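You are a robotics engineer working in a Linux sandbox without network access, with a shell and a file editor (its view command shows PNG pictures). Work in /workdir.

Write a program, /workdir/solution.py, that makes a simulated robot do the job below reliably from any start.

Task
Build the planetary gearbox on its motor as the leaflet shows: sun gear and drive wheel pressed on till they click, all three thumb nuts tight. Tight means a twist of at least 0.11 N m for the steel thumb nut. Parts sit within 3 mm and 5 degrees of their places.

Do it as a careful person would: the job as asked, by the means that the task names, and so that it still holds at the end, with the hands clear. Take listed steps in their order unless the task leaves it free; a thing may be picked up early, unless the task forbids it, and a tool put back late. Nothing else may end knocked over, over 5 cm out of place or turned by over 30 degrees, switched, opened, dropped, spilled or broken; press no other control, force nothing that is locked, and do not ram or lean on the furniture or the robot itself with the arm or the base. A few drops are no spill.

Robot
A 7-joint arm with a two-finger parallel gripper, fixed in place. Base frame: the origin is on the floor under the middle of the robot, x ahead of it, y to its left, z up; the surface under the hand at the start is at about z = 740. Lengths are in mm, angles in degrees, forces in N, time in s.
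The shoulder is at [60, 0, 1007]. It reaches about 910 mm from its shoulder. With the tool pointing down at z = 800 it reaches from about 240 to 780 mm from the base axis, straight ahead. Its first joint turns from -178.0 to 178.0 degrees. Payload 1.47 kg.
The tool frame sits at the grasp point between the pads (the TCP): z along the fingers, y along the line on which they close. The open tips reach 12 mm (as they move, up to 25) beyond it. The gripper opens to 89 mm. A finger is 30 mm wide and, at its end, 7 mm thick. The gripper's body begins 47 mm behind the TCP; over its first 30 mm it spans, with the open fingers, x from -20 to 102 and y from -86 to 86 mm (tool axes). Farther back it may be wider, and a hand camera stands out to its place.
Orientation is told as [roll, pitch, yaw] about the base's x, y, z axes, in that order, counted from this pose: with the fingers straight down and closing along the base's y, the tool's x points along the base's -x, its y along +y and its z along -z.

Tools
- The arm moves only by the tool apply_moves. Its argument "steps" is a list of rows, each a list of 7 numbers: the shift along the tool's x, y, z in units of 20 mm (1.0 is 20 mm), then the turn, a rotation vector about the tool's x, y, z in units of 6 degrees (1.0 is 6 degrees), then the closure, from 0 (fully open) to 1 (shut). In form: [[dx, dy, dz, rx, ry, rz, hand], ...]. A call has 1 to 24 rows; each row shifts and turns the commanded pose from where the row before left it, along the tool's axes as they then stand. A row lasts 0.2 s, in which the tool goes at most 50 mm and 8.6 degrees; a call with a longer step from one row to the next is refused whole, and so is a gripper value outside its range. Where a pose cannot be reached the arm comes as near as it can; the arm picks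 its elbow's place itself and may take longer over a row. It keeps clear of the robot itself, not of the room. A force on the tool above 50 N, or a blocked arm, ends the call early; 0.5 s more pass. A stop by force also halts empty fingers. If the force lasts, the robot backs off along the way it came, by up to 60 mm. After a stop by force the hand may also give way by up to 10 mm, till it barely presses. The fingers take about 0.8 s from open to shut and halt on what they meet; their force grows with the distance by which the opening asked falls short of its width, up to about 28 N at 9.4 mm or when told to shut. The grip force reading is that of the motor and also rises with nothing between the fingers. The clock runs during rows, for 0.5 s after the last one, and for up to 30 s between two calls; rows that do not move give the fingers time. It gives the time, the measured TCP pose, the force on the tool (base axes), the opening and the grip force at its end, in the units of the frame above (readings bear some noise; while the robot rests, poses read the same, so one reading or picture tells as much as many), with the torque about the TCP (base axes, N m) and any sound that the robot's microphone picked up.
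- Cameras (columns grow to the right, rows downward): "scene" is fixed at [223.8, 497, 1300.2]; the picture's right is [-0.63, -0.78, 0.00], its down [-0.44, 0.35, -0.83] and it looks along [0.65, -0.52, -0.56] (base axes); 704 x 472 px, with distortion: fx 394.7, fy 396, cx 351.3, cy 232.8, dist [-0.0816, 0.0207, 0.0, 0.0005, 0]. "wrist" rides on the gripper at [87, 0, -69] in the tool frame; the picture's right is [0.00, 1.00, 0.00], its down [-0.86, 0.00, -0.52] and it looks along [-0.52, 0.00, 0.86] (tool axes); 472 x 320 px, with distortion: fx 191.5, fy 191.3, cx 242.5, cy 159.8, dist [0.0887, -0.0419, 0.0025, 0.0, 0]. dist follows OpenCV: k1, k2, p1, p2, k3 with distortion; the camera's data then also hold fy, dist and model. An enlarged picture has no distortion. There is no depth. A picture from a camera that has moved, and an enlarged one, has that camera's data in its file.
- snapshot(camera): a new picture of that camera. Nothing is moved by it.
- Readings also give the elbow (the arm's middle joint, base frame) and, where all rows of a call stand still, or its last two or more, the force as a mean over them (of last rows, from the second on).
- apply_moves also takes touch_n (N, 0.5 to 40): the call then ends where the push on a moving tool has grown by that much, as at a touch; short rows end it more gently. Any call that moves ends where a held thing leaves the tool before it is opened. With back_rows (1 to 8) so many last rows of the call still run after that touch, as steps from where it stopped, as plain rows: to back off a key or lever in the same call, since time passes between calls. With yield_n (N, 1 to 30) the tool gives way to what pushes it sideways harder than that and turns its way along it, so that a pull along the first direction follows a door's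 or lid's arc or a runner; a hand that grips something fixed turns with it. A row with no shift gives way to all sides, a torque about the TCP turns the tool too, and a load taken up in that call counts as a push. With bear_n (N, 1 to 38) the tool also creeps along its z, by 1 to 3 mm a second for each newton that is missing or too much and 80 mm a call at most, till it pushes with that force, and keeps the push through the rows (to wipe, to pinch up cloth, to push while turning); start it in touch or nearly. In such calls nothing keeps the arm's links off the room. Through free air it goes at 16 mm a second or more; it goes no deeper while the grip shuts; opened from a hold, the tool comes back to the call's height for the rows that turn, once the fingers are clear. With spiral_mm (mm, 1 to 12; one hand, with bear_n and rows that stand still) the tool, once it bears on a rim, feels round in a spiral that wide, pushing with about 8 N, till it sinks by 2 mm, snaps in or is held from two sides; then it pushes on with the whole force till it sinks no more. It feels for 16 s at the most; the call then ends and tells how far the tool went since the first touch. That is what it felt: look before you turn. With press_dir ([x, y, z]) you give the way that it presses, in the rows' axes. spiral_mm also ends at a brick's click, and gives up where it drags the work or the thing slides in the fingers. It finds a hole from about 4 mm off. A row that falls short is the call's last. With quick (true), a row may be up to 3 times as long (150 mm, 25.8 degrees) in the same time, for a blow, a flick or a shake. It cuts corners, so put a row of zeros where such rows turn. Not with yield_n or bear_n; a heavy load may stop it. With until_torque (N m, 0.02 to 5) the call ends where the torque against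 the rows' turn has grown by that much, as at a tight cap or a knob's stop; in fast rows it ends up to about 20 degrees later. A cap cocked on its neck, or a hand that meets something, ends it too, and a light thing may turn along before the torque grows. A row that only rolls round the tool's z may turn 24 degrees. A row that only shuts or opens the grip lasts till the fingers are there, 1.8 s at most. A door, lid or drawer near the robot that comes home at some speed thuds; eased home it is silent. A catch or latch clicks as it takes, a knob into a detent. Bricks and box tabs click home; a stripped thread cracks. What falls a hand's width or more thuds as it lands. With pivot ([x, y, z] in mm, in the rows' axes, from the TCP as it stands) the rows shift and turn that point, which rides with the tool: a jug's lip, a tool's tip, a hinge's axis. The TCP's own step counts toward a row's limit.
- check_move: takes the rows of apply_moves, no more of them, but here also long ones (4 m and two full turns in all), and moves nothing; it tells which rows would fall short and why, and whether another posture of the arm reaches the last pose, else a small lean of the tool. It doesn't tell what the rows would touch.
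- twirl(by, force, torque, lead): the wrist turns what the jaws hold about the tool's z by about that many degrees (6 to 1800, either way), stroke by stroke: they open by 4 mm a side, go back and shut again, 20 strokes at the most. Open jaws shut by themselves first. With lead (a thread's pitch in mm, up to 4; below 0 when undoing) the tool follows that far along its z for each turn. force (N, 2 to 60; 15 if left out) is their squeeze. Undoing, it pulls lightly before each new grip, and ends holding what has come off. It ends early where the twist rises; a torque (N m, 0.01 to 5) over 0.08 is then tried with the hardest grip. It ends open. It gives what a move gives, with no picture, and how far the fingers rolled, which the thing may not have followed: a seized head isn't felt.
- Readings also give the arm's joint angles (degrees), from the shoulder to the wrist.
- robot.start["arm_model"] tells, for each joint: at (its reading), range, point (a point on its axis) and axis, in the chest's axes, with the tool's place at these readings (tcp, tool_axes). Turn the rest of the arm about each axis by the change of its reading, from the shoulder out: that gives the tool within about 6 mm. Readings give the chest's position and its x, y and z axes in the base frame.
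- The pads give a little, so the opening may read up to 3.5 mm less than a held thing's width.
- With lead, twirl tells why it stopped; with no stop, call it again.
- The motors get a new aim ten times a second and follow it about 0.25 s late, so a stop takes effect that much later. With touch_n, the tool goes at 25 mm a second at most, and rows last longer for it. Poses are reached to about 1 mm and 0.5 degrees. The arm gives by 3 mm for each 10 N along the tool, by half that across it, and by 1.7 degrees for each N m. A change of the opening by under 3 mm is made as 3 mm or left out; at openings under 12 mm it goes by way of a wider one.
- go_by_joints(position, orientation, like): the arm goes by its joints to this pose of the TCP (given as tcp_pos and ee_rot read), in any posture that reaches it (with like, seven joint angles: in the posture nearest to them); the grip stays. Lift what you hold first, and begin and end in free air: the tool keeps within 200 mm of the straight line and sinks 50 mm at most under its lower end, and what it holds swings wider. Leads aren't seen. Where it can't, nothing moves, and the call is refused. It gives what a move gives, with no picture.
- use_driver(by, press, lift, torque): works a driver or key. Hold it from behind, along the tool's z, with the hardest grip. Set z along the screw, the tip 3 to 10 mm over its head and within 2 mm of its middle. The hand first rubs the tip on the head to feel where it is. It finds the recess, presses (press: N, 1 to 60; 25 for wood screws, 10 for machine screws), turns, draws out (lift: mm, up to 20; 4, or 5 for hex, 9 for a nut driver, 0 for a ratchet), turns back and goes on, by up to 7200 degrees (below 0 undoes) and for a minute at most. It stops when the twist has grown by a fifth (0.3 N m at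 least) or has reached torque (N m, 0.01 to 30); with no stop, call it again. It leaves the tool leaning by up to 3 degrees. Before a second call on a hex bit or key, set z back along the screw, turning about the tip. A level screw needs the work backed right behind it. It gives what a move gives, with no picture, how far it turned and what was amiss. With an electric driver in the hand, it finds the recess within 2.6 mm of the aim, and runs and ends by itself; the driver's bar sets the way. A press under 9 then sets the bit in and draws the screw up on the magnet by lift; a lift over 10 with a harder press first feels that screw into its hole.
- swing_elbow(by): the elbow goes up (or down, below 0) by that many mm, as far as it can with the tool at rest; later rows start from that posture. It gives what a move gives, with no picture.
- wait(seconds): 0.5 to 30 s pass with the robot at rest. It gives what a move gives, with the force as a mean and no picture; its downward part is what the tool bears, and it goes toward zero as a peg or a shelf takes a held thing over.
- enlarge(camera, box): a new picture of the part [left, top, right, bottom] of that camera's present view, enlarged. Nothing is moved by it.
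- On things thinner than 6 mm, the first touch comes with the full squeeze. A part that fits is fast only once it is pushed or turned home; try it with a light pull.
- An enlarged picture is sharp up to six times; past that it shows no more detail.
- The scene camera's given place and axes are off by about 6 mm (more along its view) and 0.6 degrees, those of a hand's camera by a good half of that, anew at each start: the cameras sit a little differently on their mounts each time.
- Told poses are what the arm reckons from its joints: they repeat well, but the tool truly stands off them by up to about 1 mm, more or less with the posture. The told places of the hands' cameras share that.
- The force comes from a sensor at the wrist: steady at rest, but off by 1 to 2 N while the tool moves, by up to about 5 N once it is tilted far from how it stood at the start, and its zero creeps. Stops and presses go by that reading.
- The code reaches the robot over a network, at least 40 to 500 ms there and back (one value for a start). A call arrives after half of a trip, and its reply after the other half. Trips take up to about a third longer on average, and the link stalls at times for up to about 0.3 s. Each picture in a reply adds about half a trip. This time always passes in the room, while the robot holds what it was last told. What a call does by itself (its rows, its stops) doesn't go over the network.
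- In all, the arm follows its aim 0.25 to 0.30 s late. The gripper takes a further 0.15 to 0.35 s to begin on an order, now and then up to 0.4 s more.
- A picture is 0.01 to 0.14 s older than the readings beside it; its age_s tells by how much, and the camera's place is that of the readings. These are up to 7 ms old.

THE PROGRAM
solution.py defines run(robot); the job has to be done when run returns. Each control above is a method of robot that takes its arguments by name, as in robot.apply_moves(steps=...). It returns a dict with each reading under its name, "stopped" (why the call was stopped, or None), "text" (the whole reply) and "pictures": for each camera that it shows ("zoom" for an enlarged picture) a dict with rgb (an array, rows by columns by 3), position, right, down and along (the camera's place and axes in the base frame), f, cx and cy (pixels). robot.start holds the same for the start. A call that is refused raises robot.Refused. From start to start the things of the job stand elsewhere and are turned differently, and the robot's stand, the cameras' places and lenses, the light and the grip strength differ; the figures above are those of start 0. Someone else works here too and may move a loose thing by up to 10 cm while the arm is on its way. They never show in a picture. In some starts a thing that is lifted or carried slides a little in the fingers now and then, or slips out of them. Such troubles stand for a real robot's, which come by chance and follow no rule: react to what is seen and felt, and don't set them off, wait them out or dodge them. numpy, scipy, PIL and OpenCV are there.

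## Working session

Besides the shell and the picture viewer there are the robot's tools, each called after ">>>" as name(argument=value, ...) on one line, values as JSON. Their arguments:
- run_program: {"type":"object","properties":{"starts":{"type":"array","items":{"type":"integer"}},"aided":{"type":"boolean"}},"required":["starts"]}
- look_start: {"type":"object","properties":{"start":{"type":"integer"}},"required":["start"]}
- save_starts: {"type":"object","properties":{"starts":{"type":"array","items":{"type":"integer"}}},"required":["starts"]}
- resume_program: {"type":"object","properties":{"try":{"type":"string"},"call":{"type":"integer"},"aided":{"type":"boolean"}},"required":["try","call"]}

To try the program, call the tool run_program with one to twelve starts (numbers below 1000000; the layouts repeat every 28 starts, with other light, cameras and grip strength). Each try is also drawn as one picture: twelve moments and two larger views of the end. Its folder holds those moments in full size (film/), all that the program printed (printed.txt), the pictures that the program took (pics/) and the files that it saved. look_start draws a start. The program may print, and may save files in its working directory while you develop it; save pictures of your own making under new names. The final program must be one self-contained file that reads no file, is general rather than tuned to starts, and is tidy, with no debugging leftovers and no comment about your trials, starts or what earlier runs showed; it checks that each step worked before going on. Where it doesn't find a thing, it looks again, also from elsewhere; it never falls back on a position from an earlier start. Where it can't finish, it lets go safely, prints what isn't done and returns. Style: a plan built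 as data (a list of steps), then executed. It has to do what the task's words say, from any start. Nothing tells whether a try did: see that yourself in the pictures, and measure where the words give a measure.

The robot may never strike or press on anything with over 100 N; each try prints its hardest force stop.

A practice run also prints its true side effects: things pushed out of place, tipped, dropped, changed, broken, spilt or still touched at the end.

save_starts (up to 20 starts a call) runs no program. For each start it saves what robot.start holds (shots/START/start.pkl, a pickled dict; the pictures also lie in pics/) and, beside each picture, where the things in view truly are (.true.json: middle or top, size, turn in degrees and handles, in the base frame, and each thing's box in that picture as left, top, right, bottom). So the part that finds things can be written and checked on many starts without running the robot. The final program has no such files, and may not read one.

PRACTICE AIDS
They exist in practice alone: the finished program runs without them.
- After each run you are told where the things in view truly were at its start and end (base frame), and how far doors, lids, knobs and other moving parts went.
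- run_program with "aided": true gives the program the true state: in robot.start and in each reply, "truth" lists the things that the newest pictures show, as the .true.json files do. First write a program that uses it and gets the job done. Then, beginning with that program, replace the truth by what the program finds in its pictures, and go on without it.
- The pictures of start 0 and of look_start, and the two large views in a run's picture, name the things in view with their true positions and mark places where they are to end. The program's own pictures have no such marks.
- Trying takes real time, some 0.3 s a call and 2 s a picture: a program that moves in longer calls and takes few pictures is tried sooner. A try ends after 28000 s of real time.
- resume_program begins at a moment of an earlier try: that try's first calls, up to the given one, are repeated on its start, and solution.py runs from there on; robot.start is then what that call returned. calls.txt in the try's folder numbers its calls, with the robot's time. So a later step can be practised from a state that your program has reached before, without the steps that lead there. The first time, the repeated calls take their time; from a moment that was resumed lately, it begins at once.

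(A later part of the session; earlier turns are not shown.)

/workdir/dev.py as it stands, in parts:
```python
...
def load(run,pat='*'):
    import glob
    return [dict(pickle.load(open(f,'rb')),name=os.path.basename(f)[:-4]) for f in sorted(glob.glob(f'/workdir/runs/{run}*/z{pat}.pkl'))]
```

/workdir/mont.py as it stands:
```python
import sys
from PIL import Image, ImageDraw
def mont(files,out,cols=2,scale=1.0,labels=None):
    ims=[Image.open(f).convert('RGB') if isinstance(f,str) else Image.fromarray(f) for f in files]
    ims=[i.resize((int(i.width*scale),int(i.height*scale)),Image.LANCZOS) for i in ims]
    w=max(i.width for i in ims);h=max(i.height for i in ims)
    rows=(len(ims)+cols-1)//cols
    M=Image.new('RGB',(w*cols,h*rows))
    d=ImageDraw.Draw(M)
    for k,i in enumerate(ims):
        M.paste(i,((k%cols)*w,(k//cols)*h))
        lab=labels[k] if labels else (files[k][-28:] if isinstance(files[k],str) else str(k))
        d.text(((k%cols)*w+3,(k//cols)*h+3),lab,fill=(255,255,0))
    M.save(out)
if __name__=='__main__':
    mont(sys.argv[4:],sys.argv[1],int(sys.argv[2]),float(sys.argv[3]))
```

>>> run_program(starts=[188,189,190,191,192,193,194,195,196,197,198,199], aided=true)

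```text
start 188: the program ran to its end; ended at 475 s after 407 calls; force stops 0; side effects: none; picture: runs/023_start188/film.png
truly, at the start (base frame, mm): planet carrier middle [740.0, 42.0, 754.0], turned -29.0 degrees; planet gear middle [789.0, -27.0, 749.0], turned -93.0 degrees; planet gear middle [858.0, 68.0, 749.0], turned -6.0 degrees; planet gear middle [624.0, -150.0, 749.0], turned -177.0 degrees; ring gear middle [807.0, -344.0, 754.0], turned -54.0 degrees; output carrier middle [675.0, -328.0, 758.0], turned 29.0 degrees; gearbox cover middle [519.0, -262.0, 747.0], turned 131.0 degrees; output bearing middle [722.0, -163.0, 743.0], turned -82.0 degrees; sun gear middle [843.0, -42.0, 745.0], turned -5.0 degrees; steel thumb nut middle [673.0, 133.0, 748.0], turned -122.0 degrees; steel thumb nut middle [771.0, 101.0, 748.0], turned -30.0 degrees; steel thumb nut middle [521.0, 2.0, 748.0], turned -132.0 degrees; filament drive wheel middle [663.0, -154.0, 749.0], turned 118.0 degrees
truly, at the end (base frame, mm): planet carrier middle [520.0, -131.0, 759.0], turned -105.0 degrees; planet gear middle [789.0, -27.0, 749.0], turned -93.0 degrees; planet gear middle [858.0, 68.0, 749.0], turned -6.0 degrees; planet gear middle [624.0, -150.0, 749.0], turned -177.0 degrees; ring gear middle [807.0, -344.0, 754.0], turned -54.0 degrees; output carrier middle [675.0, -328.0, 758.0], turned 29.0 degrees; gearbox cover middle [519.0, -262.0, 747.0], turned 131.0 degrees; output bearing middle [722.0, -163.0, 743.0], turned -82.0 degrees; sun gear middle [843.0, -42.0, 745.0], turned -5.0 degrees; steel thumb nut middle [673.0, 133.0, 748.0], turned -122.0 degrees; steel thumb nut middle [771.0, 101.0, 748.0], turned -30.0 degrees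; steel thumb nut middle [521.0, 2.0, 748.0], turned -132.0 degrees; filament drive wheel middle [663.0, -154.0, 749.0], turned 118.0 degrees
FORCE planet carrier r 63
DROP planet carrier [('[16 154 13]', 180)]
TURNED planet carrier 84
TROUBLE Trouble('no planet carrier was found')

start 189: the program ran to its end; ended at 1458 s after 1238 calls; force stops 0; side effects: none; picture: runs/023_start189/film.png
truly, at the start (base frame, mm): planet carrier middle [426.0, 116.0, 754.0], turned 12.0 degrees; planet gear middle [502.0, 360.0, 749.0], turned 87.0 degrees; planet gear middle [461.0, 249.0, 749.0], turned -164.0 degrees; planet gear middle [511.0, 290.0, 749.0], turned 39.0 degrees; ring gear middle [509.0, -252.0, 754.0], turned -80.0 degrees; output carrier middle [741.0, 88.0, 758.0], turned 23.0 degrees; gearbox cover middle [620.0, -106.0, 747.0], turned -2.0 degrees; output bearing middle [481.0, -36.0, 743.0], turned -50.0 degrees; sun gear middle [503.0, 52.0, 745.0], turned -174.0 degrees; steel thumb nut middle [761.0, -144.0, 748.0], turned -174.0 degrees; steel thumb nut middle [586.0, 238.0, 748.0], turned -38.0 degrees; steel thumb nut middle [572.0, -37.0, 748.0], turned -169.0 degrees; filament drive wheel middle [701.0, -228.0, 749.0], turned 11.0 degrees
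truly, at the end (base frame, mm): planet carrier middle [597.0, 50.0, 802.0], turned 38.0 degrees; planet gear middle [612.0, 52.0, 801.0], turned -120.0 degrees; planet gear middle [592.0, 36.0, 801.0], turned -2.0 degrees; planet gear middle [588.0, 62.0, 801.0], turned -63.0 degrees; ring gear middle [643.0, -40.0, 756.0], turned -79.0 degrees; output carrier middle [741.0, 88.0, 758.0], turned 23.0 degrees; gearbox cover middle [621.0, -107.0, 747.0], turned -3.0 degrees; output bearing middle [481.0, -36.0, 743.0], turned -50.0 degrees; sun gear middle [597.0, 50.0, 797.0], turned 122.0 degrees; steel thumb nut middle [761.0, -144.0, 748.0], turned -174.0 degrees; steel thumb nut middle [586.0, 238.0, 748.0], turned -38.0 degrees; steel thumb nut middle [572.0, -37.0, 748.0], turned -169.0 degrees; filament drive wheel middle [701.0, -228.0, 749.0], turned 11.0 degrees; leaflet middle [899.0, 65.0, 873.0], turned -90.0 degrees; shaft coupler middle [642.0, -385.0, 752.0], turned 90.0 degrees; jog knob middle [712.0, -395.0, 748.0], turned 90.0 degrees
FORCE planet gear r 15
SLID planet gear
DROP planet gear [('[108 63 9]', 0)]
DROP planet gear [('[108 63 9]', 0), ('[-56 98 9]', 0)]
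NOGRASP planet gear [-24 30 -34] 90
NOGRASP planet gear [-24 27 -34] 90
FORCE planet gear r 37
DROP planet gear [('[100 239 9]', 0)]
DROP planet gear [('[-16 270 9]', 0)]
FORCE ring gear r 48
DROP ring gear [('[46 -90 16]', 5)]
TROUBLE Trouble('the ring gear could not be taken')

start 190: the program ran to its end; ended at 954 s after 396 calls; force stops 0; side effects: none; picture: runs/023_start190/film.png
truly, at the start (base frame, mm): planet carrier middle [661.0, -342.0, 754.0], turned 54.0 degrees; planet gear middle [460.0, -294.0, 749.0], turned -160.0 degrees; planet gear middle [551.0, -310.0, 749.0], turned -164.0 degrees; planet gear middle [407.0, -404.0, 749.0], turned -132.0 degrees; ring gear middle [355.0, -301.0, 754.0], turned -31.0 degrees; output carrier middle [300.0, -448.0, 758.0], turned -109.0 degrees; gearbox cover middle [494.0, -617.0, 747.0], turned -119.0 degrees; output bearing middle [330.0, -576.0, 743.0], turned -109.0 degrees; sun gear middle [605.0, -443.0, 745.0], turned 164.0 degrees; steel thumb nut middle [396.0, -609.0, 748.0], turned -18.0 degrees; steel thumb nut middle [589.0, -362.0, 748.0], turned -167.0 degrees; steel thumb nut middle [526.0, -343.0, 748.0], turned -123.0 degrees; filament drive wheel middle [616.0, -530.0, 749.0], turned -97.0 degrees; motor strap middle [143.0, -716.0, 744.0], turned -140.0 degrees; lift motor middle [75.0, -762.0, 770.0], turned -129.0 degrees
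truly, at the end (base frame, mm): planet carrier middle [493.0, -422.0, 802.0], turned 101.0 degrees; planet gear middle [478.0, -426.0, 819.0], turned 174.0 degrees; planet gear middle [478.0, -425.0, 801.0], turned -95.0 degrees; planet gear middle [498.0, -408.0, 801.0], turned 142.0 degrees; ring gear middle [355.0, -301.0, 755.0], turned -31.0 degrees; output carrier middle [300.0, -448.0, 758.0], turned -109.0 degrees; gearbox cover middle [494.0, -617.0, 747.0], turned -119.0 degrees; output bearing middle [330.0, -576.0, 743.0], turned -109.0 degrees; sun gear middle [493.0, -422.0, 797.0], turned 15.0 degrees; steel thumb nut middle [396.0, -609.0, 748.0], turned -18.0 degrees; steel thumb nut middle [589.0, -362.0, 748.0], turned -167.0 degrees; steel thumb nut middle [526.0, -343.0, 748.0], turned -123.0 degrees; filament drive wheel middle [616.0, -530.0, 749.0], turned -97.0 degrees; leaflet middle [677.0, -678.0, 873.0], turned -134.0 degrees
FORCE planet gear r 36
DROP planet gear [('[-104 128 8]', 111)]
FORCE planet gear r 15
DROP planet gear [('[-15 -3 61]', 0)]
TURNED planet gear -84
TAKEBACK planet gear
MISSED planet gear
TROUBLE Trouble('the planet gear sticks, and is not known to be home')

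start 191: the program ran to its end; ended at 1343 s after 1156 calls; force stops 0; side effects: none; picture: runs/023_start191/film.png
truly, at the start (base frame, mm): planet carrier middle [600.0, 267.0, 754.0], turned -32.0 degrees; planet gear middle [755.0, 62.0, 749.0], turned 139.0 degrees; planet gear middle [547.0, 149.0, 749.0], turned -36.0 degrees; planet gear middle [649.0, -30.0, 749.0], turned 66.0 degrees; ring gear middle [535.0, 22.0, 754.0], turned -107.0 degrees; output carrier middle [715.0, -271.0, 758.0], turned 149.0 degrees; gearbox cover middle [736.0, -104.0, 747.0], turned -36.0 degrees; output bearing middle [591.0, -181.0, 743.0], turned 66.0 degrees; sun gear middle [654.0, 272.0, 745.0], turned -86.0 degrees; steel thumb nut middle [744.0, 197.0, 748.0], turned -31.0 degrees; steel thumb nut middle [614.0, 145.0, 748.0], turned -32.0 degrees; steel thumb nut middle [728.0, 324.0, 748.0], turned 173.0 degrees; filament drive wheel middle [541.0, -66.0, 749.0], turned 68.0 degrees
truly, at the end (base frame, mm): ring gear middle [643.0, 44.0, 803.0], turned 150.0 degrees; output carrier middle [647.0, 50.0, 828.0], turned 150.0 degrees; gearbox cover middle [643.0, 56.0, 824.0], turned 30.0 degrees; output bearing middle [647.0, 14.0, 749.0], turned 67.0 degrees; steel thumb nut middle [744.0, 197.0, 748.0], turned -31.0 degrees; steel thumb nut middle [614.0, 145.0, 748.0], turned -32.0 degrees; steel thumb nut middle [728.0, 324.0, 748.0], turned 173.0 degrees; filament drive wheel middle [541.0, -66.0, 749.0], turned 68.0 degrees; leaflet middle [941.0, 12.0, 873.0], turned -90.0 degrees; shaft coupler middle [692.0, -385.0, 752.0], turned 90.0 degrees
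FORCE sun gear r 93
DROP sun gear [('[4 94 5]', 0)]
FORCE planet gear r 103
DROP planet gear [('[62 111 9]', 0)]
FORCE output bearing r 42
DROP output bearing [('[-1 -36 9]', 0)]
NOGRASP output bearing [-1 -37 -39] 0
NOGRASP output bearing [-0 -37 -39] 0
NOGRASP output bearing [-1 -38 -39] 0
NOGRASP output bearing [-1 -37 -39] 0
NOGRASP output bearing [-0 -38 -39] 0
NOGRASP output bearing [-1 -37 -39] 0
NOGRASP output bearing [0 -35 -39] 0
NOGRASP output bearing [-1 -37 -39] 0
NOGRASP output bearing [-0 -37 -39] 0
NOGRASP output bearing [-0 -37 -39] 0
NOGRASP output bearing [0 -35 -39] 0
NOGRASP output bearing [-1 -37 -39] 0
NOGRASP output bearing [0 -35 -39] 0
NOGRASP output bearing [-0 -37 -39] 0
NOGRASP output bearing [0 -35 -39] 0
NOGRASP output bearing [-0 -37 -39] 0
TROUBLE Trouble('the output bearing could not be taken')

start 192: the program ran to its end; ended at 2176 s after 1298 calls; force stops 0; side effects: gb sun on the floor; picture: runs/023_start192/film.png
truly, at the start (base frame, mm): planet carrier middle [623.0, 200.0, 754.0], turned -42.0 degrees; planet gear middle [622.0, 273.0, 749.0], turned 133.0 degrees; planet gear middle [571.0, 325.0, 749.0], turned 49.0 degrees; planet gear middle [500.0, 208.0, 749.0], turned -92.0 degrees; ring gear middle [562.0, -167.0, 754.0], turned -29.0 degrees; output carrier middle [484.0, 46.0, 758.0], turned 88.0 degrees; gearbox cover middle [583.0, -34.0, 747.0], turned 11.0 degrees; output bearing middle [491.0, 104.0, 743.0], turned 113.0 degrees; sun gear middle [719.0, 346.0, 745.0], turned 58.0 degrees; steel thumb nut middle [438.0, -43.0, 748.0], turned 160.0 degrees; steel thumb nut middle [407.0, 274.0, 748.0], turned -136.0 degrees; steel thumb nut middle [696.0, 284.0, 748.0], turned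 171.0 degrees; filament drive wheel middle [694.0, 3.0, 749.0], turned -54.0 degrees
truly, at the end (base frame, mm): planet carrier middle [597.0, 100.0, 802.0], turned -90.0 degrees; planet gear middle [622.0, 273.0, 749.0], turned 133.0 degrees; planet gear middle [571.0, 325.0, 749.0], turned 49.0 degrees; planet gear middle [500.0, 208.0, 749.0], turned -92.0 degrees; ring gear middle [562.0, -167.0, 754.0], turned -29.0 degrees; output carrier middle [484.0, 46.0, 758.0], turned 88.0 degrees; gearbox cover middle [583.0, -34.0, 747.0], turned 11.0 degrees; output bearing middle [491.0, 104.0, 743.0], turned 113.0 degrees; steel thumb nut middle [438.0, -43.0, 748.0], turned 160.0 degrees; steel thumb nut middle [407.0, 274.0, 748.0], turned -136.0 degrees; steel thumb nut middle [696.0, 284.0, 748.0], turned 171.0 degrees; filament drive wheel middle [694.0, 3.0, 749.0], turned -54.0 degrees; lift motor middle [542.0, -435.0, 770.0], turned -84.0 degrees
FORCE sun gear r 40
DROP sun gear [('[92 553 -731]', 90)]
NOGRASP sun gear [46 20 -39] 90
NOGRASP sun gear [45 20 -39] 90
TROUBLE Trouble('no sun gear was found')

start 193: the program ran to its end; ended at 939 s after 562 calls; force stops 0; side effects: none; picture: runs/023_start193/film.png
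truly, at the start (base frame, mm): planet carrier middle [690.0, 247.0, 754.0], turned -146.0 degrees; planet gear middle [759.0, 98.0, 749.0], turned 60.0 degrees; planet gear middle [607.0, 275.0, 749.0], turned 162.0 degrees; planet gear middle [515.0, 85.0, 749.0], turned 135.0 degrees; ring gear middle [504.0, -120.0, 754.0], turned 133.0 degrees; output carrier middle [713.0, -82.0, 758.0], turned 74.0 degrees; gearbox cover middle [673.0, -185.0, 747.0], turned 158.0 degrees; output bearing middle [582.0, -249.0, 743.0], turned 83.0 degrees; sun gear middle [659.0, -48.0, 745.0], turned 128.0 degrees; steel thumb nut middle [720.0, 121.0, 748.0], turned 173.0 degrees; steel thumb nut middle [556.0, 292.0, 748.0], turned 23.0 degrees; steel thumb nut middle [603.0, 18.0, 748.0], turned -115.0 degrees; filament drive wheel middle [468.0, -23.0, 749.0], turned 85.0 degrees
truly, at the end (base frame, mm): ring gear middle [593.0, 107.0, 802.0], turned -150.0 degrees; output carrier middle [597.0, 100.0, 828.0], turned 142.0 degrees; gearbox cover middle [594.0, 94.0, 824.0], turned 150.0 degrees; output bearing middle [597.0, 100.0, 829.0], turned 134.0 degrees; steel thumb nut middle [579.0, 69.0, 830.0], turned -53.0 degrees; steel thumb nut middle [632.0, 100.0, 830.0], turned -11.0 degrees; steel thumb nut middle [579.0, 131.0, 830.0], turned -80.0 degrees; filament drive wheel middle [597.0, 100.0, 842.0], turned 101.0 degrees; leaflet middle [909.0, 118.0, 873.0], turned -92.0 degrees
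FORCE planet carrier r 93
DROP planet carrier [('[59 79 14]', 0)]
FORCE planet gear r 69
DROP planet gear [('[9 64 9]', 0)]
FORCE ring gear r 69
DROP ring gear [('[25 -211 15]', 180)]
FORCE steel thumb nut r 82
DROP steel thumb nut [('[7 -82 8]', 0)]
SLID steel thumb nut
FORCE steel thumb nut r 87
DROP steel thumb nut [('[74 -63 9]', 90)]
NOGRASP steel thumb nut [-28 52 -40] 90
TURNED steel thumb nut 73
done

start 194: the program ran to its end; ended at 426 s after 187 calls; force stops 0; side effects: gb planet0 is still touched; picture: runs/023_start194/film.png
truly, at the start (base frame, mm): planet carrier middle [682.0, -46.0, 754.0], turned -152.0 degrees; planet gear middle [358.0, 55.0, 749.0], turned -140.0 degrees; planet gear middle [734.0, 56.0, 749.0], turned 101.0 degrees; planet gear middle [639.0, 234.0, 749.0], turned -147.0 degrees; ring gear middle [440.0, -165.0, 754.0], turned 12.0 degrees; output carrier middle [510.0, 17.0, 758.0], turned 121.0 degrees; gearbox cover middle [580.0, -244.0, 747.0], turned -144.0 degrees; output bearing middle [744.0, -91.0, 743.0], turned -14.0 degrees; sun gear middle [568.0, 111.0, 745.0], turned 9.0 degrees; steel thumb nut middle [599.0, 169.0, 748.0], turned 104.0 degrees; steel thumb nut middle [667.0, -203.0, 748.0], turned -171.0 degrees; steel thumb nut middle [410.0, 169.0, 748.0], turned -20.0 degrees; filament drive wheel middle [534.0, 72.0, 749.0], turned 88.0 degrees
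truly, at the end (base frame, mm): planet carrier middle [597.0, 0.0, 802.0], turned -86.0 degrees; planet gear middle [473.0, 203.0, 749.0], turned 105.0 degrees; planet gear middle [591.0, -13.0, 801.0], turned 112.0 degrees; planet gear middle [589.0, 13.0, 801.0], turned 109.0 degrees; ring gear middle [440.0, -165.0, 754.0], turned 12.0 degrees; output carrier middle [509.0, 17.0, 758.0], turned 121.0 degrees; gearbox cover middle [580.0, -244.0, 747.0], turned -144.0 degrees; output bearing middle [744.0, -91.0, 743.0], turned -14.0 degrees; sun gear middle [597.0, 0.0, 797.0], turned 0.0 degrees; steel thumb nut middle [599.0, 169.0, 748.0], turned 104.0 degrees; steel thumb nut middle [667.0, -203.0, 748.0], turned -171.0 degrees; filament drive wheel middle [534.0, 72.0, 749.0], turned 88.0 degrees; leaflet middle [896.0, 101.0, 873.0], turned -95.0 degrees
FORCE planet gear r 53
DROP planet gear [('[-125 202 9]', 90)]
TROUBLE Refused('row 5 steps farther than a row can; nothing moved')

start 195: the program ran to its end; ended at 786 s after 639 calls; force stops 0; side effects: none; picture: runs/023_start195/film.png
truly, at the start (base frame, mm): planet carrier middle [714.0, 402.0, 754.0], turned -101.0 degrees; planet gear middle [497.0, 290.0, 749.0], turned -133.0 degrees; planet gear middle [531.0, 189.0, 749.0], turned -85.0 degrees; planet gear middle [675.0, 304.0, 749.0], turned -153.0 degrees; ring gear middle [754.0, -112.0, 754.0], turned 153.0 degrees; output carrier middle [698.0, 73.0, 758.0], turned 78.0 degrees; gearbox cover middle [462.0, 86.0, 747.0], turned -117.0 degrees; output bearing middle [542.0, 46.0, 743.0], turned 18.0 degrees; sun gear middle [703.0, 215.0, 745.0], turned 75.0 degrees; steel thumb nut middle [495.0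, -23.0, 748.0], turned -147.0 degrees; steel thumb nut middle [735.0, 306.0, 748.0], turned 148.0 degrees; steel thumb nut middle [661.0, 262.0, 748.0], turned -170.0 degrees; filament drive wheel middle [698.0, 164.0, 749.0], turned -23.0 degrees
truly, at the end (base frame, mm): planet gear middle [612.0, 100.0, 801.0], turned -164.0 degrees; ring gear middle [594.0, 94.0, 803.0], turned 150.0 degrees; gearbox cover middle [462.0, 86.0, 747.0], turned -117.0 degrees; output bearing middle [542.0, 46.0, 743.0], turned 18.0 degrees; steel thumb nut middle [495.0, -23.0, 748.0], turned -147.0 degrees; steel thumb nut middle [735.0, 306.0, 748.0], turned 148.0 degrees; steel thumb nut middle [661.0, 262.0, 748.0], turned -170.0 degrees; filament drive wheel middle [698.0, 164.0, 749.0], turned -23.0 degrees; lift motor middle [542.0, -435.0, 770.0], turned -84.0 degrees
FORCE sun gear r 46
DROP sun gear [('[25 28 10]', 0)]
FORCE planet gear r 88
DROP planet gear [('[-43 60 9]', 0)]
FORCE output carrier r 42
DROP output carrier [('[58 -19 20]', 9)]
TROUBLE Trouble('no output carrier was found')

start 196: the program ran to its end; ended at 790 s after 336 calls; force stops 0; side effects: none; picture: runs/023_start196/film.png
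truly, at the start (base frame, mm): planet carrier middle [519.0, 34.0, 754.0], turned 100.0 degrees; planet gear middle [629.0, 332.0, 749.0], turned -78.0 degrees; planet gear middle [476.0, 116.0, 749.0], turned 72.0 degrees; planet gear middle [561.0, 358.0, 749.0], turned 107.0 degrees; ring gear middle [596.0, -66.0, 754.0], turned 119.0 degrees; output carrier middle [369.0, -157.0, 758.0], turned 166.0 degrees; gearbox cover middle [428.0, -29.0, 747.0], turned 62.0 degrees; output bearing middle [422.0, 150.0, 743.0], turned 154.0 degrees; sun gear middle [708.0, 19.0, 745.0], turned 3.0 degrees; steel thumb nut middle [540.0, 211.0, 748.0], turned -110.0 degrees; steel thumb nut middle [557.0, 272.0, 748.0], turned -137.0 degrees; steel thumb nut middle [715.0, 70.0, 748.0], turned -172.0 degrees; filament drive wheel middle [756.0, -67.0, 749.0], turned 127.0 degrees; motor strap middle [557.0, -355.0, 744.0], turned -95.0 degrees; lift motor middle [542.0, -435.0, 770.0], turned -84.0 degrees; shaft coupler middle [642.0, -335.0, 752.0], turned 90.0 degrees
truly, at the end (base frame, mm): planet carrier middle [597.0, 100.0, 802.0], turned 30.0 degrees; planet gear middle [629.0, 332.0, 749.0], turned -78.0 degrees; planet gear middle [476.0, 116.0, 749.0], turned 72.0 degrees; planet gear middle [561.0, 358.0, 749.0], turned 107.0 degrees; ring gear middle [665.0, -72.0, 754.0], turned 117.0 degrees; output carrier middle [369.0, -157.0, 758.0], turned 166.0 degrees; gearbox cover middle [428.0, -29.0, 747.0], turned 62.0 degrees; output bearing middle [422.0, 150.0, 743.0], turned 154.0 degrees; sun gear middle [604.0, 88.0, 797.0], turned -149.0 degrees; steel thumb nut middle [540.0, 211.0, 748.0], turned -110.0 degrees; steel thumb nut middle [557.0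, 272.0, 748.0], turned -137.0 degrees; steel thumb nut middle [715.0, 70.0, 748.0], turned -172.0 degrees; filament drive wheel middle [756.0, -67.0, 749.0], turned 127.0 degrees; leaflet middle [901.0, 5.0, 873.0], turned -89.0 degrees; shaft coupler middle [642.0, -335.0, 752.0], turned 90.0 degrees; jog knob middle [712.0, -345.0, 748.0], turned 90.0 degrees
FORCE sun gear r 20
DROP sun gear [('[7 -12 57]', 180)]
TROUBLE Trouble('the sun gear could not be taken')

start 197: the program ran to its end; ended at 1408 s after 891 calls; force stops 0; side effects: none; picture: runs/023_start197/film.png
truly, at the start (base frame, mm): planet carrier middle [384.0, 313.0, 754.0], turned 56.0 degrees; planet gear middle [724.0, 21.0, 749.0], turned 135.0 degrees; planet gear middle [641.0, 315.0, 749.0], turned -103.0 degrees; planet gear middle [696.0, 194.0, 749.0], turned -135.0 degrees; ring gear middle [524.0, 254.0, 754.0], turned -83.0 degrees; output carrier middle [442.0, -95.0, 758.0], turned -98.0 degrees; gearbox cover middle [635.0, -77.0, 747.0], turned 30.0 degrees; output bearing middle [418.0, 25.0, 743.0], turned 31.0 degrees; sun gear middle [507.0, 183.0, 745.0], turned 174.0 degrees; steel thumb nut middle [580.0, 8.0, 748.0], turned -132.0 degrees; steel thumb nut middle [570.0, 351.0, 748.0], turned 156.0 degrees; steel thumb nut middle [671.0, 112.0, 748.0], turned -79.0 degrees; filament drive wheel middle [684.0, -234.0, 749.0], turned -108.0 degrees
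truly, at the end (base frame, mm): ring gear middle [604.0, 100.0, 802.0], turned -90.0 degrees; gearbox cover middle [593.0, 107.0, 824.0], turned 30.0 degrees; steel thumb nut middle [633.0, 100.0, 830.0], turned -87.0 degrees; steel thumb nut middle [761.0, -9.0, 748.0], turned -142.0 degrees; steel thumb nut middle [579.0, 131.0, 830.0], turned -99.0 degrees; filament drive wheel middle [684.0, -234.0, 749.0], turned -108.0 degrees; leaflet middle [876.0, 55.0, 873.0], turned -87.0 degrees; shaft coupler middle [642.0, -335.0, 752.0], turned 90.0 degrees; jog knob middle [712.0, -345.0, 748.0], turned 90.0 degrees; motor strap middle [557.0, -355.0, 744.0], turned -95.0 degrees; brass bushing middle [640.0, -390.0, 752.0], turned -90.0 degrees; stop sleeve middle [712.0, -405.0, 770.0], turned -90.0 degrees
FORCE sun gear r 43
DROP sun gear [('[-188 -17 9]', 90)]
NOGRASP sun gear [-47 154 -39] 90
TURNED sun gear -84
FORCE planet gear r 33
DROP planet gear [('[29 99 9]', 0)]
FORCE output carrier r 61
DROP output carrier [('[-17 -54 15]', 110)]
TURNED output carrier 50
FORCE steel thumb nut r 68
DROP steel thumb nut [('[155 -102 9]', 90)]
MISSED steel thumb nut
MISSED steel thumb nut
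MISSED steel thumb nut
MISSED steel thumb nut
MISSED steel thumb nut
MISSED steel thumb nut
MISSED steel thumb nut
MISSED steel thumb nut
MISSED steel thumb nut
MISSED steel thumb nut
MISSED steel thumb nut
MISSED steel thumb nut
MISSED steel thumb nut
MISSED steel thumb nut
MISSED steel thumb nut
MISSED steel thumb nut
TROUBLE Trouble('the steel thumb nut could not be taken')

start 198: the program ran to its end; ended at 447 s after 245 calls; force stops 0; side effects: assembly bench is still touched; gb planet0 is still touched; picture: runs/023_start198/film.png
truly, at the start (base frame, mm): planet carrier middle [430.0, 31.0, 754.0], turned 92.0 degrees; planet gear middle [584.0, 332.0, 749.0], turned -20.0 degrees; planet gear middle [746.0, 277.0, 749.0], turned -137.0 degrees; planet gear middle [486.0, 359.0, 749.0], turned -70.0 degrees; ring gear middle [561.0, -78.0, 754.0], turned 75.0 degrees; output carrier middle [682.0, -28.0, 758.0], turned -70.0 degrees; gearbox cover middle [575.0, 247.0, 747.0], turned 173.0 degrees; output bearing middle [588.0, 0.0, 743.0], turned -92.0 degrees; sun gear middle [458.0, 247.0, 745.0], turned -112.0 degrees; steel thumb nut middle [697.0, 243.0, 748.0], turned -95.0 degrees; steel thumb nut middle [716.0, 138.0, 748.0], turned 24.0 degrees; steel thumb nut middle [734.0, 219.0, 748.0], turned -29.0 degrees; filament drive wheel middle [466.0, -99.0, 749.0], turned -174.0 degrees
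truly, at the end (base frame, mm): planet carrier middle [597.0, 100.0, 802.0], turned 28.0 degrees; planet gear middle [511.0, 350.0, 749.0], turned -141.0 degrees; planet gear middle [590.0, 113.0, 801.0], turned 160.0 degrees; planet gear middle [612.0, 99.0, 801.0], turned -108.0 degrees; ring gear middle [561.0, -78.0, 754.0], turned 75.0 degrees; output carrier middle [682.0, -28.0, 758.0], turned -70.0 degrees; gearbox cover middle [575.0, 247.0, 747.0], turned 173.0 degrees; output bearing middle [588.0, 0.0, 743.0], turned -92.0 degrees; steel thumb nut middle [697.0, 243.0, 748.0], turned -95.0 degrees; steel thumb nut middle [716.0, 138.0, 748.0], turned 24.0 degrees; steel thumb nut middle [734.0, 219.0, 748.0], turned -29.0 degrees; filament drive wheel middle [466.0, -99.0, 749.0], turned -174.0 degrees; leaflet middle [897.0, 158.0, 873.0], turned -85.0 degrees
FORCE sun gear r 70
DROP sun gear [('[-43 57 5]', 0)]
FORCE planet gear r 98
DROP planet gear [('[88 124 9]', 90)]
TROUBLE Refused('row 5 steps farther than a row can; nothing moved')

start 199: the program ran to its end; ended at 616 s after 474 calls; force stops 0; side effects: none; picture: runs/023_start199/film.png
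truly, at the start (base frame, mm): planet carrier middle [647.0, 120.0, 754.0], turned -177.0 degrees; planet gear middle [626.0, 5.0, 749.0], turned -73.0 degrees; planet gear middle [874.0, 186.0, 749.0], turned -57.0 degrees; planet gear middle [693.0, -165.0, 749.0], turned -153.0 degrees; ring gear middle [507.0, -73.0, 754.0], turned -178.0 degrees; output carrier middle [757.0, 52.0, 758.0], turned 94.0 degrees; gearbox cover middle [834.0, -92.0, 747.0], turned 2.0 degrees; output bearing middle [675.0, -228.0, 743.0], turned 18.0 degrees; sun gear middle [678.0, 65.0, 745.0], turned 34.0 degrees; steel thumb nut middle [581.0, -21.0, 748.0], turned -9.0 degrees; steel thumb nut middle [815.0, 114.0, 748.0], turned -17.0 degrees; steel thumb nut middle [573.0, -93.0, 748.0], turned -120.0 degrees; filament drive wheel middle [672.0, -284.0, 749.0], turned 147.0 degrees
truly, at the end (base frame, mm): planet carrier middle [586.0, -175.0, 759.0], turned 59.0 degrees; planet gear middle [627.0, 28.0, 749.0], turned -58.0 degrees; planet gear middle [874.0, 186.0, 749.0], turned -57.0 degrees; planet gear middle [693.0, -165.0, 749.0], turned -153.0 degrees; ring gear middle [507.0, -73.0, 754.0], turned -178.0 degrees; output carrier middle [757.0, 52.0, 758.0], turned 94.0 degrees; gearbox cover middle [834.0, -92.0, 747.0], turned 2.0 degrees; output bearing middle [675.0, -228.0, 743.0], turned 18.0 degrees; sun gear middle [678.0, 65.0, 745.0], turned 34.0 degrees; steel thumb nut middle [581.0, -21.0, 748.0], turned -9.0 degrees; steel thumb nut middle [815.0, 114.0, 748.0], turned -17.0 degrees; steel thumb nut middle [573.0, -93.0, 748.0], turned -120.0 degrees; filament drive wheel middle [672.0, -284.0, 749.0], turned 147.0 degrees
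SLID planet carrier
DROP planet carrier [('[-48 64 14]', 177)]
MISSED planet carrier
TURNED planet carrier 84
TROUBLE Trouble('no planet carrier was found')
```

```bash
cd /workdir; for s in 194 198; do grep -B9 -A14 "REFUSED" runs/023_start$s/log.txt | cut -c1-200 | grep -v "^    [a-z^~]"; done
```

```text
   fit planet carrier v[178] [596.75 0.63 788.12] yaw 123.8 lean 0 q 0.82 n 142 d[0.12 0.53 -0.00] 0.8
   fit sun gear v[179] [596.61 0.36 792.62] yaw -0.2 lean 0 q 0.95 n 164 d[0.01 -0.29 -0.00] 0.1
GRASP planet gear False tilt 62 swing -84 wrist -13
#180 t406 mv20  P[460.2 198.3 810.9] R[0.1 62.0 -165.9] F[0.8 1.6 -1.6] T[-0.05 -0.14 -0.18] w26.5 g0.0 J3 -39  
   search planet gear v[181] [479.49 204.50 748.87] yaw 43.9 lean 90 q 0.76 n 171
CONFIRM planet gear True True [470.8 202.3 748.9] lean 90 to -166 true [472.0, 202.0, 749.0] 90 105.0
#182 t421 mv11 {'touch_n': 4} P[459.8 201.4 766.9] R[15.5 60.9 -152.2] F[0.5 1.2 -0.3] T[-0.08 -0.17 -0.23] w26.5 g0.0 J3 -35  
#183 t422 mv3 {'touch_n': 4} P[459.7 201.8 766.8] R[15.4 61.0 -152.3] F[0.3 1.1 1.2] T[-0.03 -0.18 -0.20] w26.5 g0.1 J3 -35  
#184 t424 mv2  P[459.6 202.0 766.0] R[15.3 61.1 -152.3] F[-0.1 2.1 1.3] T[-0.03 -0.19 -0.19] w16.8 g27.5 J3 -35  
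#185 apply_moves REFUSED row 5 steps farther than a row can; nothing moved
Traceback (most recent call last):
  File "solution.py", line 15, in run
    B.perform(st)
  File "/workdir/gb.py", line 1624, in perform
  File "/workdir/gb.py", line 1349, in fetch
  File "/workdir/hook.py", line 99, in g
  File "/workdir/gb.py", line 1445, in set_down
#236 t421 mv5  P[511.7 350.9 814.2] R[0.2 -7.4 -141.7] F[0.4 -0.1 0.0] T[0.02 0.07 -0.01] w27.5 g0.0 J3 -3  
GRASP planet gear False tilt 62 swing -84 wrist -91
#237 t426 mv24  P[501.9 360.5 839.2] R[0.1 62.1 127.7] F[-0.4 -0.1 0.8] T[0.09 0.06 0.08] w27.5 g0.1 J3 -20  
#238 t427 mv2  P[502.4 360.3 810.8] R[0.2 62.0 127.8] F[-0.1 -0.3 0.6] T[0.09 0.06 0.06] w27.5 g0.1 J3 -20  
   search planet gear v[239] [514.94 344.32 748.87] yaw -141.3 lean 90 q 0.67 n 166
CONFIRM planet gear True True [509.3 351.3 748.9] lean 90 to 129 true [511.0, 350.0, 749.0] 90 -141.0
#240 t444 mv11 {'touch_n': 4} P[501.0 358.1 767.2] R[-15.8 61.3 114.6] F[-0.8 -0.4 2.7] T[0.02 0.06 0.08] w27.5 g0.5 J3 -21  
#241 t445 mv3 {'touch_n': 4} P[501.1 358.2 767.1] R[-15.7 61.4 114.7] F[-1.5 -0.9 5.5] T[-0.05 0.09 0.07] w28.1 g0.1 J3 -21  
#242 t446 mv2  P[500.8 358.5 766.0] R[-15.6 61.5 114.7] F[-1.5 -0.8 4.7] T[0.01 0.09 0.02] w16.8 g27.1 J3 -21  
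#243 apply_moves REFUSED row 5 steps farther than a row can; nothing moved
Traceback (most recent call last):
  File "solution.py", line 15, in run
    B.perform(st)
  File "/workdir/gb.py", line 1624, in perform
  File "/workdir/gb.py", line 1349, in fetch
  File "/workdir/hook.py", line 99, in g
  File "/workdir/gb.py", line 1445, in set_down
```

```bash
cd /workdir; grep -A12 "^DROP steel thumb nut \[" runs/023_start197/log.txt | cut -c1-180 | tail -3; grep -n -B7 "MISSED" runs/023_start197/log.txt | cut -c1-190 | head -34
```

```text
   search steel thumb nut v[500] [584.69 131.30 751.32] yaw 88.3 lean 70 q 0.47 n 65
   search steel thumb nut v[501] [614.73 162.18 746.52] yaw 64.0 lean 70 q 0.00 n 96
   search steel thumb nut v[502] [754.54 -1.68 746.52] yaw -31.2 lean 70 q 0.36 n 100
682-GRASP steel thumb nut False tilt 12 swing 50 wrist 71
683-#600 t1111 mv24  P[761.5 -4.4 818.1] R[0.1 11.9 -109.7] F[-0.2 -0.4 0.9] T[0.03 -0.03 -0.01] w26.9 g0.0 J3 18  
684-   search steel thumb nut v[601] [759.06 -16.35 746.52] yaw 71.4 lean 70 q 0.65 n 111
685-CONFIRM steel thumb nut True True [761.5 -9.1 749.3] lean 70 to 71 true [761.0, -9.0, 748.0] 71 -147.0
686-#602 t1115 mv11 {'touch_n': 4} P[763.0 -3.6 796.6] R[0.1 11.9 -109.2] F[-0.4 -0.2 0.7] T[0.02 0.05 0.02] w26.9 g0.1 J3 18 STOP row 7: touch 
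687-#603 t1116 mv2  P[763.0 -3.6 796.5] R[0.0 11.9 -109.2] F[-0.3 -0.2 0.9] T[0.03 0.04 0.01] w26.9 g0.1 J3 18  
688-#604 t1118 mv5  P[762.4 -2.9 841.5] R[0.1 11.9 -109.2] F[0.2 -0.2 1.0] T[0.01 0.03 -0.01] w26.9 g0.0 J3 19  
689:MISSED steel thumb nut
--
698-GRASP steel thumb nut False tilt 12 swing 50 wrist 72
699-#619 t1129 mv18  P[763.5 -3.9 818.0] R[-0.2 12.2 -108.3] F[0.0 -0.2 0.8] T[0.00 0.01 -0.02] w26.9 g0.1 J3 18  
700-   search steel thumb nut v[620] [759.31 -16.63 746.52] yaw 70.4 lean 70 q 0.64 n 109
701-CONFIRM steel thumb nut True True [761.9 -9.4 749.3] lean 70 to 70 true [761.0, -9.0, 748.0] 71 -142.0
702-#621 t1134 mv11 {'touch_n': 4} P[764.0 -3.4 795.7] R[0.0 12.3 -108.9] F[0.2 -0.2 0.6] T[0.00 0.02 0.00] w26.9 g0.1 J3 18 STOP row 7: touch 
703-#622 t1135 mv2  P[764.1 -3.4 796.1] R[0.0 12.3 -108.9] F[0.2 -0.2 0.6] T[0.01 0.02 0.01] w26.9 g0.0 J3 18  
704-#623 t1137 mv5  P[764.2 -3.2 841.4] R[0.1 11.8 -109.0] F[0.0 -0.4 1.1] T[0.04 -0.01 -0.01] w26.9 g0.0 J3 18  
705:MISSED steel thumb nut
--
710-GRASP steel thumb nut False tilt 12 swing 50 wrist 71
711-#634 t1147 mv17  P[763.6 -3.3 817.3] R[-0.2 12.1 -109.8] F[0.0 -0.2 1.0] T[0.00 0.00 -0.01] w26.9 g0.1 J3 18  
712-   search steel thumb nut v[635] [759.10 -16.85 746.52] yaw 69.8 lean 70 q 0.71 n 110
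713-CONFIRM steel thumb nut True True [761.7 -9.7 749.3] lean 70 to 70 true [761.0, -9.0, 748.0] 71 -142.0
714-#636 t1151 mv11 {'touch_n': 4} P[764.0 -3.2 792.3] R[-0.2 12.1 -109.8] F[-1.4 -0.3 1.0] T[0.00 -0.05 -0.02] w26.4 g0.0 J3 17 STOP row 8: touch 
715-#637 t1152 mv2  P[764.0 -3.2 792.3] R[-0.2 12.1 -109.8] F[-1.4 -0.4 1.1] T[-0.01 -0.04 -0.02] w26.4 g0.0 J3 17  
716-#638 t1154 mv5  P[764.0 -2.5 837.8] R[-0.2 12.1 -109.8] F[0.4 -0.4 0.9] T[0.03 0.06 0.00] w26.9 g0.0 J3 18  
717:MISSED steel thumb nut
--
726-GRASP steel thumb nut False tilt 12 swing 50 wrist 70
727-#653 t1166 mv17  P[764.2 -4.5 818.1] R[0.1 11.9 -110.6] F[0.0 -0.2 1.0] T[0.00 0.00 -0.01] w27.2 g0.1 J3 17  
728-   search steel thumb nut v[654] [759.08 -16.48 746.52] yaw 69.5 lean 70 q 0.67 n 110
729-CONFIRM steel thumb nut True True [761.8 -9.3 749.3] lean 70 to 69 true [761.0, -9.0, 748.0] 71 -142.0
730-#655 t1170 mv11 {'touch_n': 4} P[764.7 -2.6 792.5] R[0.1 11.9 -110.5] F[-0.4 -0.1 1.2] T[-0.02 0.07 0.01] w27.2 g0.1 J3 17 STOP row 8: touch 
731-#656 t1171 mv2  P[763.8 -2.0 792.5] R[0.1 11.9 -110.6] F[0.0 -0.3 1.1] T[0.03 0.02 0.00] w27.2 g0.1 J3 17  
732-#657 t1173 mv5  P[763.9 -2.8 837.4] R[0.2 11.9 -110.6] F[0.0 -0.3 0.7] T[0.02 0.00 -0.01] w27.2 g0.0 J3 17  
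```

```bash
cd /workdir; ls runs/023_start197/pics | tail -3; ls runs/023_start197/film; python3 - <<'E'
import json,glob
import numpy as np
for s in range(28):
    th={}
    for c in ('scene','wrist'):
        for t in json.load(open(f'shots/{s}/pics/000_{c}.true.json'))['things']: th[(t['name'],tuple(t['centre']))]=t
    l=[t for t in th.values() if t['name']=='leaflet']
    if l: print(s,l[0]['centre'],l[0]['size'],l[0]['yaw'],l[0]['tilt'],l[0]['foot_top_z'])
E
```

```text
949_scene.png
950_wrist.json
950_wrist.png
00_0s.png
01_45s.png
02_83s.png
03_142s.png
04_236s.png
05_389s.png
06_543s.png
07_705s.png
08_864s.png
09_1068s.png
10_1247s.png
11_1408s.png
```

```bash
cd /workdir; python3 - <<'E'
import cv2
from mont import mont
a=[cv2.imread(f)[...,::-1].copy() for f in ('runs/023_start197/film/10_1247s.png','runs/023_start197/pics/949_scene.png')]
print([x.shape for x in a])
mont(a,'tmp/o.png',cols=2,labels=['film','end'])
E
grep "TRUTH" runs/023_start197/log.txt | tail -2 | grep -o "('leaflet[^)]*)"
```

```text
[(400, 640, 3), (472, 704, 3)]
('leaflet', [876.0, 55.0, 873.0], -87.0, 0)
('leaflet', [876.0, 55.0, 873.0], -87.0, 0)
```

View /workdir/tmp/o.png

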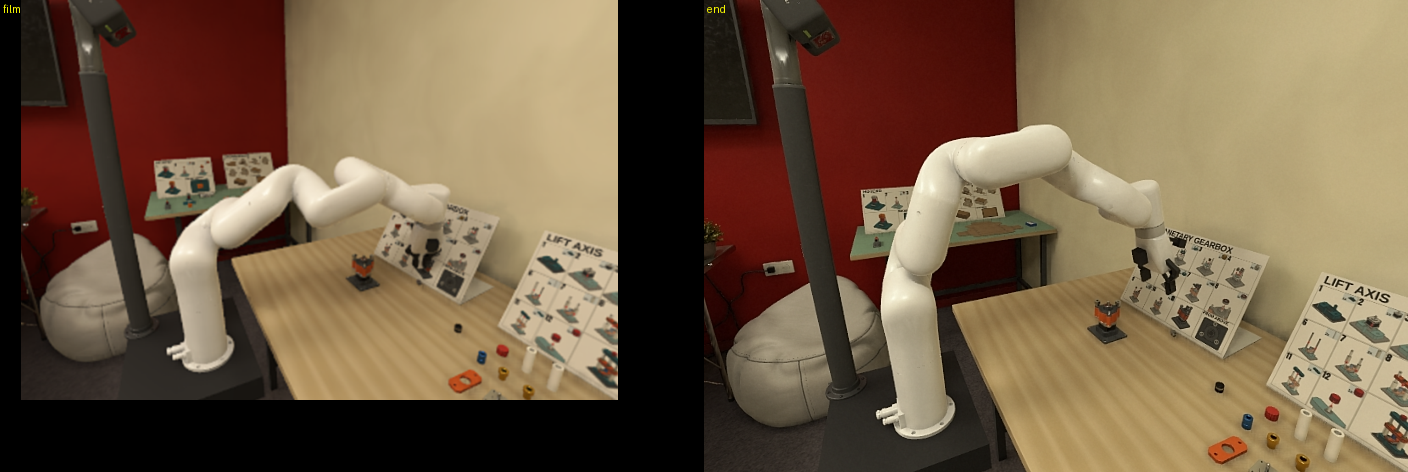

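```bash
cd /workdir; for s in 188 199; do grep -A22 "^TURNED" runs/023_start$s/log.txt | grep -v "^#" | cut -c1-170 | head -14; grep "^TRUTH" runs/023_start$s/log.txt | tail -1 | grep -o "('planet carrier[^)]*)"; done; sed -n '/^STEP 0/,/^TURNED/p' runs/023_start199/log.txt | cut -c1-150 | grep -v "^#.*mv[12] " | head -40
```

```text
TURNED planet carrier 84
GRASP planet carrier False tilt -22 swing 84 wrist -0
   search planet carrier v[114] [511.33 -129.37 766.93] yaw 165.1 lean 114 q 0.34 n 242
CONFIRM planet carrier False False [521.7 -129.5 758.8] lean 96 to -16 true [520.0, -131.0, 759.0] 95 -105.0
   search planet carrier v[122] [678.98 -24.95 744.92] yaw 2.4 lean 0 q 0.13 n 141
   search planet carrier v[123] none
   search planet carrier v[131] [663.57 -30.91 764.87] yaw 167.8 lean 114 q 0.16 n 177
   search planet carrier v[132] [504.19 -128.17 766.93] yaw 164.3 lean 114 q 0.33 n 224
   search planet carrier v[140] [672.73 -328.71 742.32] yaw 40.6 lean 0 q 0.52 n 226
NOTE planet carrier False [672.7 -328.7 756.1] lean 0 q 0.52
   search planet carrier v[141] [712.12 -90.94 769.89] yaw 174.8 lean 114 q 0.13 n 199
   search planet carrier v[142] none
   search planet carrier v[159] none
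('planet carrier', [520.0, -131.0, 759.0], -105.0, 95)
TURNED planet carrier 84
GRASP planet carrier False tilt -22 swing 84 wrist -0
   search planet carrier v[157] [578.44 -174.52 767.22] yaw -128.7 lean 180 q 0.30 n 203
CONFIRM planet carrier False False [587.3 -175.3 759.2] lean 96 to -19 true [586.0, -175.0, 759.0] 96 59.0
   search planet carrier v[165] [755.36 49.34 742.43] yaw 40.3 lean 0 q 0.39 n 247
   search planet carrier v[166] none
   search planet carrier v[167] none
   search planet carrier v[168] [745.33 31.21 767.22] yaw 114.5 lean 180 q 0.24 n 240
   search planet carrier v[176] none
   search planet carrier v[177] none
   search planet carrier v[178] [658.91 -26.13 745.32] yaw 91.8 lean 0 q 0.07 n 221
   search planet carrier v[186] [754.84 49.08 743.54] yaw 61.7 lean 0 q 0.44 n 243
   search planet carrier v[187] none
   search planet carrier v[188] none
('planet carrier', [586.0, -175.0, 759.0], 59.0, 96)
STEP 0 planet carrier
GRASP planet carrier True tilt 0 swing 0 wrist 13
#87 t70 mv14  P[652.0 121.0 809.0] R[-0.2 -0.1 -155.5] F[0.2 -0.1 0.0] T[0.01 0.03 0.00] w49.8 g0.1 J3 4  
   search planet carrier v[88] [647.41 118.72 740.52] yaw 32.6 lean 0 q 0.83 n 200
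CONFIRM planet carrier True True [647.4 118.7 754.3] lean 0 to 171 true [647.0, 120.0, 754.0] 0 -177.0
#89 t73 mv11 {'touch_n': 4} P[653.6 121.1 765.1] R[0.3 0.0 -155.5] F[0.4 -0.1 0.1] T[0.00 0.06 -0.01] w49.8 g0.1 J3 3  
   fit planet carrier v[92] [648.29 118.82 740.53] yaw 32.6 lean 0 q 0.93 n 184 d[0.77 0.32 -0.00] 0.0
GRIP planet carrier [-5.92 -0.03 24.53] q 0.93 true [-1.4 1.4 -0.5] tilt 0
#93 t81 mv21  P[703.6 -51.3 867.4] R[0.5 0.4 171.9] F[0.4 -0.1 -0.3] T[0.01 0.06 -0.01] w39.1 g27.5 J3 -5  
   fit planet carrier v[94] [697.63 -50.70 842.51] yaw 0.1 lean 1 q 0.82 n 184 d[-0.01 -0.06 -0.00] 0.1
HELD planet carrier [-5.92 0.03 24.53] q 0.82 true [-0.8 1.7 -1.6] tilt 0
   fit motor v[95] [696.89 -50.69 788.32] yaw -0.2 lean 0 q 0.75 n 236 d[0.19 0.07 0.00] -0.1
#96 t84 mv6  P[702.8 -51.8 824.7] R[0.3 -0.1 171.4] F[1.1 -1.0 2.8] T[0.01 0.10 0.00] w30.8 g24.3 J3 -5  
#97 t85 mv10 {'touch_n': 5} P[702.7 -51.9 824.7] R[0.3 -0.1 171.4] F[0.6 -0.3 0.7] T[0.00 0.07 0.00] w30.8 g24.9 J3 -5 STOP row 3: touch 
GAP planet carrier 11.86
#98 t103 mv6 {'bear_n': 8, 'spiral_mm': 2.5} P[701.7 -52.6 824.1] R[0.4 0.6 170.7] F[1.3 -0.5 7.2] T[0.12 0.03 0.04] w30.8 g24.4 J3 -5  {'the tool wen
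#99 t104 mv6  P[697.6 -53.2 858.0] R[0.5 -0.1 170.6] F[0.7 0.0 -0.5] T[0.00 0.11 -0.01] w30.4 g23.6 J3 -5  
   fit planet carrier v[100] [692.59 -51.88 833.17] yaw -2.2 lean 1 q 0.18 n 142 d[1.12 0.48 -0.00] -1.0
HELD planet carrier [-4.89 -0.63 24.52] q 0.18 true [0.2 1.9 -10.2] tilt 7
SLID planet carrier
#101 t107 mv16  P[637.8 -129.2 857.4] R[0.7 -0.2 164.8] F[0.3 -1.0 -0.1] T[0.06 0.08 -0.02] w0.0 g22.5 J3 -8 STOP row 8: the held thing left the tool 
DROP planet carrier from motor 98 z 117
TRUTH scene [('planet carrier', [649.0, 13.0, 754.0], 134.0, 177)]
DROP planet carrier [('[-48 64 14]', 177)]
#104 t110 mv5  P[637.6 -129.1 902.2] R[0.7 -0.1 164.7] F[0.5 0.0 0.1] T[0.00 0.08 -0.01] w44.5 g0.1 J3 -8  
#105 t113 mv7  P[589.4 -118.1 930.2] R[0.2 14.9 167.5] F[0.5 0.5 0.1] T[-0.06 0.09 -0.03] w88.9 g0.2 J3 -8  
   search planet carrier v[112] [755.48 49.19 742.81] yaw 34.5 lean 0 q 0.40 n 241
   search planet carrier v[113] [647.01 20.92 742.98] yaw 40.5 lean 0 q 0.24 n 214
   search planet carrier v[114] [710.69 -92.15 770.29] yaw -170.4 lean 114 q 0.13 n 200
   search planet carrier v[115] none
   search planet carrier v[116] [550.48 -63.75 765.49] yaw 99.5 lean 114 q 0.11 n 196
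   search planet carrier v[117] [647.80 9.25 772.02] yaw 167.6 lean 180 q 0.45 n 213
   search planet carrier v[118] [661.09 -4.60 770.29] yaw 72.0 lean 114 q 0.22 n 185
   search planet carrier v[119] none
   search planet carrier v[120] [647.44 11.19 767.22] yaw 155.7 lean 180 q 0.68 n 214
NOTE planet carrier True [647.4 11.2 753.5] lean 180 q 0.68
GRASP planet carrier False tilt -22 swing 84 wrist 77
#121 t145 mv21  P[650.2 25.9 825.5] R[-0.2 -22.0 -99.8] F[1.3 0.4 -0.7] T[-0.12 0.19 -0.06] w48.6 g0.0 J3 3  
   search planet carrier v[122] [648.16 11.51 767.22] yaw 156.3 lean 180 q 0.68 n 207
CONFIRM planet carrier True True [648.2 11.5 753.5] lean 180 to 82 true [648.0, 13.0, 753.0] 180 126.0
```

```bash
cd /workdir; python3 - <<'E'
import glob,re
n=0
for d in sorted(glob.glob('runs/0[12]*')):
    try: L=open(d+'/log.txt').read().split('\n')
    except: continue
    forced=False;grips=sum(l.startswith('GRIP') for l in L);ev=[]
    for k,l in enumerate(L):
        if l.startswith('FORCE'): forced=True
        elif l.startswith('DROP') and 'from motor' in l:
            if not forced: ev.append(l[5:].replace('from motor ','r').replace(' gear','').replace('steel thumb ','')+' '+(re.sub(r'.*\[\(','',L[k+2])[-22:] if L[k+2].startswith('DROP') else ''))
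            forced=False
        elif l.startswith('SLID') and not forced: ev.append(l)
    if grips: n+=grips
    if ev: print(d[5:],grips,ev)
print(n)
E
```

```text
014_start146 0 ['planet carrier [456.0 88.7 783.8] r191 ']
015_start141 14 ['ring [546.0 208.8 800.6] r120 ', 'drive wheel [684.2 -223.6 784.9] r335 ']
016_start155 16 ['planet [280.9 -395.2 785.6] r200 ']
016_start158 17 ['ring [643.6 82.7 784.2] r132 ']
016_start159 18 ['output carrier [680.8 -10.8 784.9] r116 ', 'gearbox cover [702.0 -73.2 784.3] r182 ', 'output bearing [526.4 -140.5 783.8] r269 ', 'nut [747.4 221.7 783.7] r157 ']
016_start163 18 ['planet [648.8 157.0 783.7] r107 ', 'ring [526.0 23.2 784.4] r124 ', 'nut [654.0 161.4 784.4] r112 ']
017_start153 8 ['nut r233 z 34 ', 'nut r234 z 64 ', 'planet r168 z 44 ', 'drive wheel r163 z 35 ']
020_start167 15 ['planet r107 z 81 ', 'nut r151 z 78 ']
020_start171 15 ['SLID planet gear', 'SLID ring gear']
020_start175 13 ['sun r15 z 130 ', 'SLID output carrier', 'nut r116 z 79 ']
020_start177 4 ['planet r18 z 137 ']
021_start179 22 ['SLID ring gear', 'SLID output carrier', "output carrier r102 z 150 '[-133 110 12]', 119)]", 'SLID gearbox cover', 'SLID steel thumb nut']
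023_start189 9 ["planet r111 z 81 0), ('[-56 98 9]', 0)]", "planet r283 z 82 '[-16 270 9]', 0)]"]
023_start193 19 ['SLID steel thumb nut']
023_start199 1 ['SLID planet carrier', "planet carrier r98 z 117 '[-48 64 14]', 177)]"]
517
```

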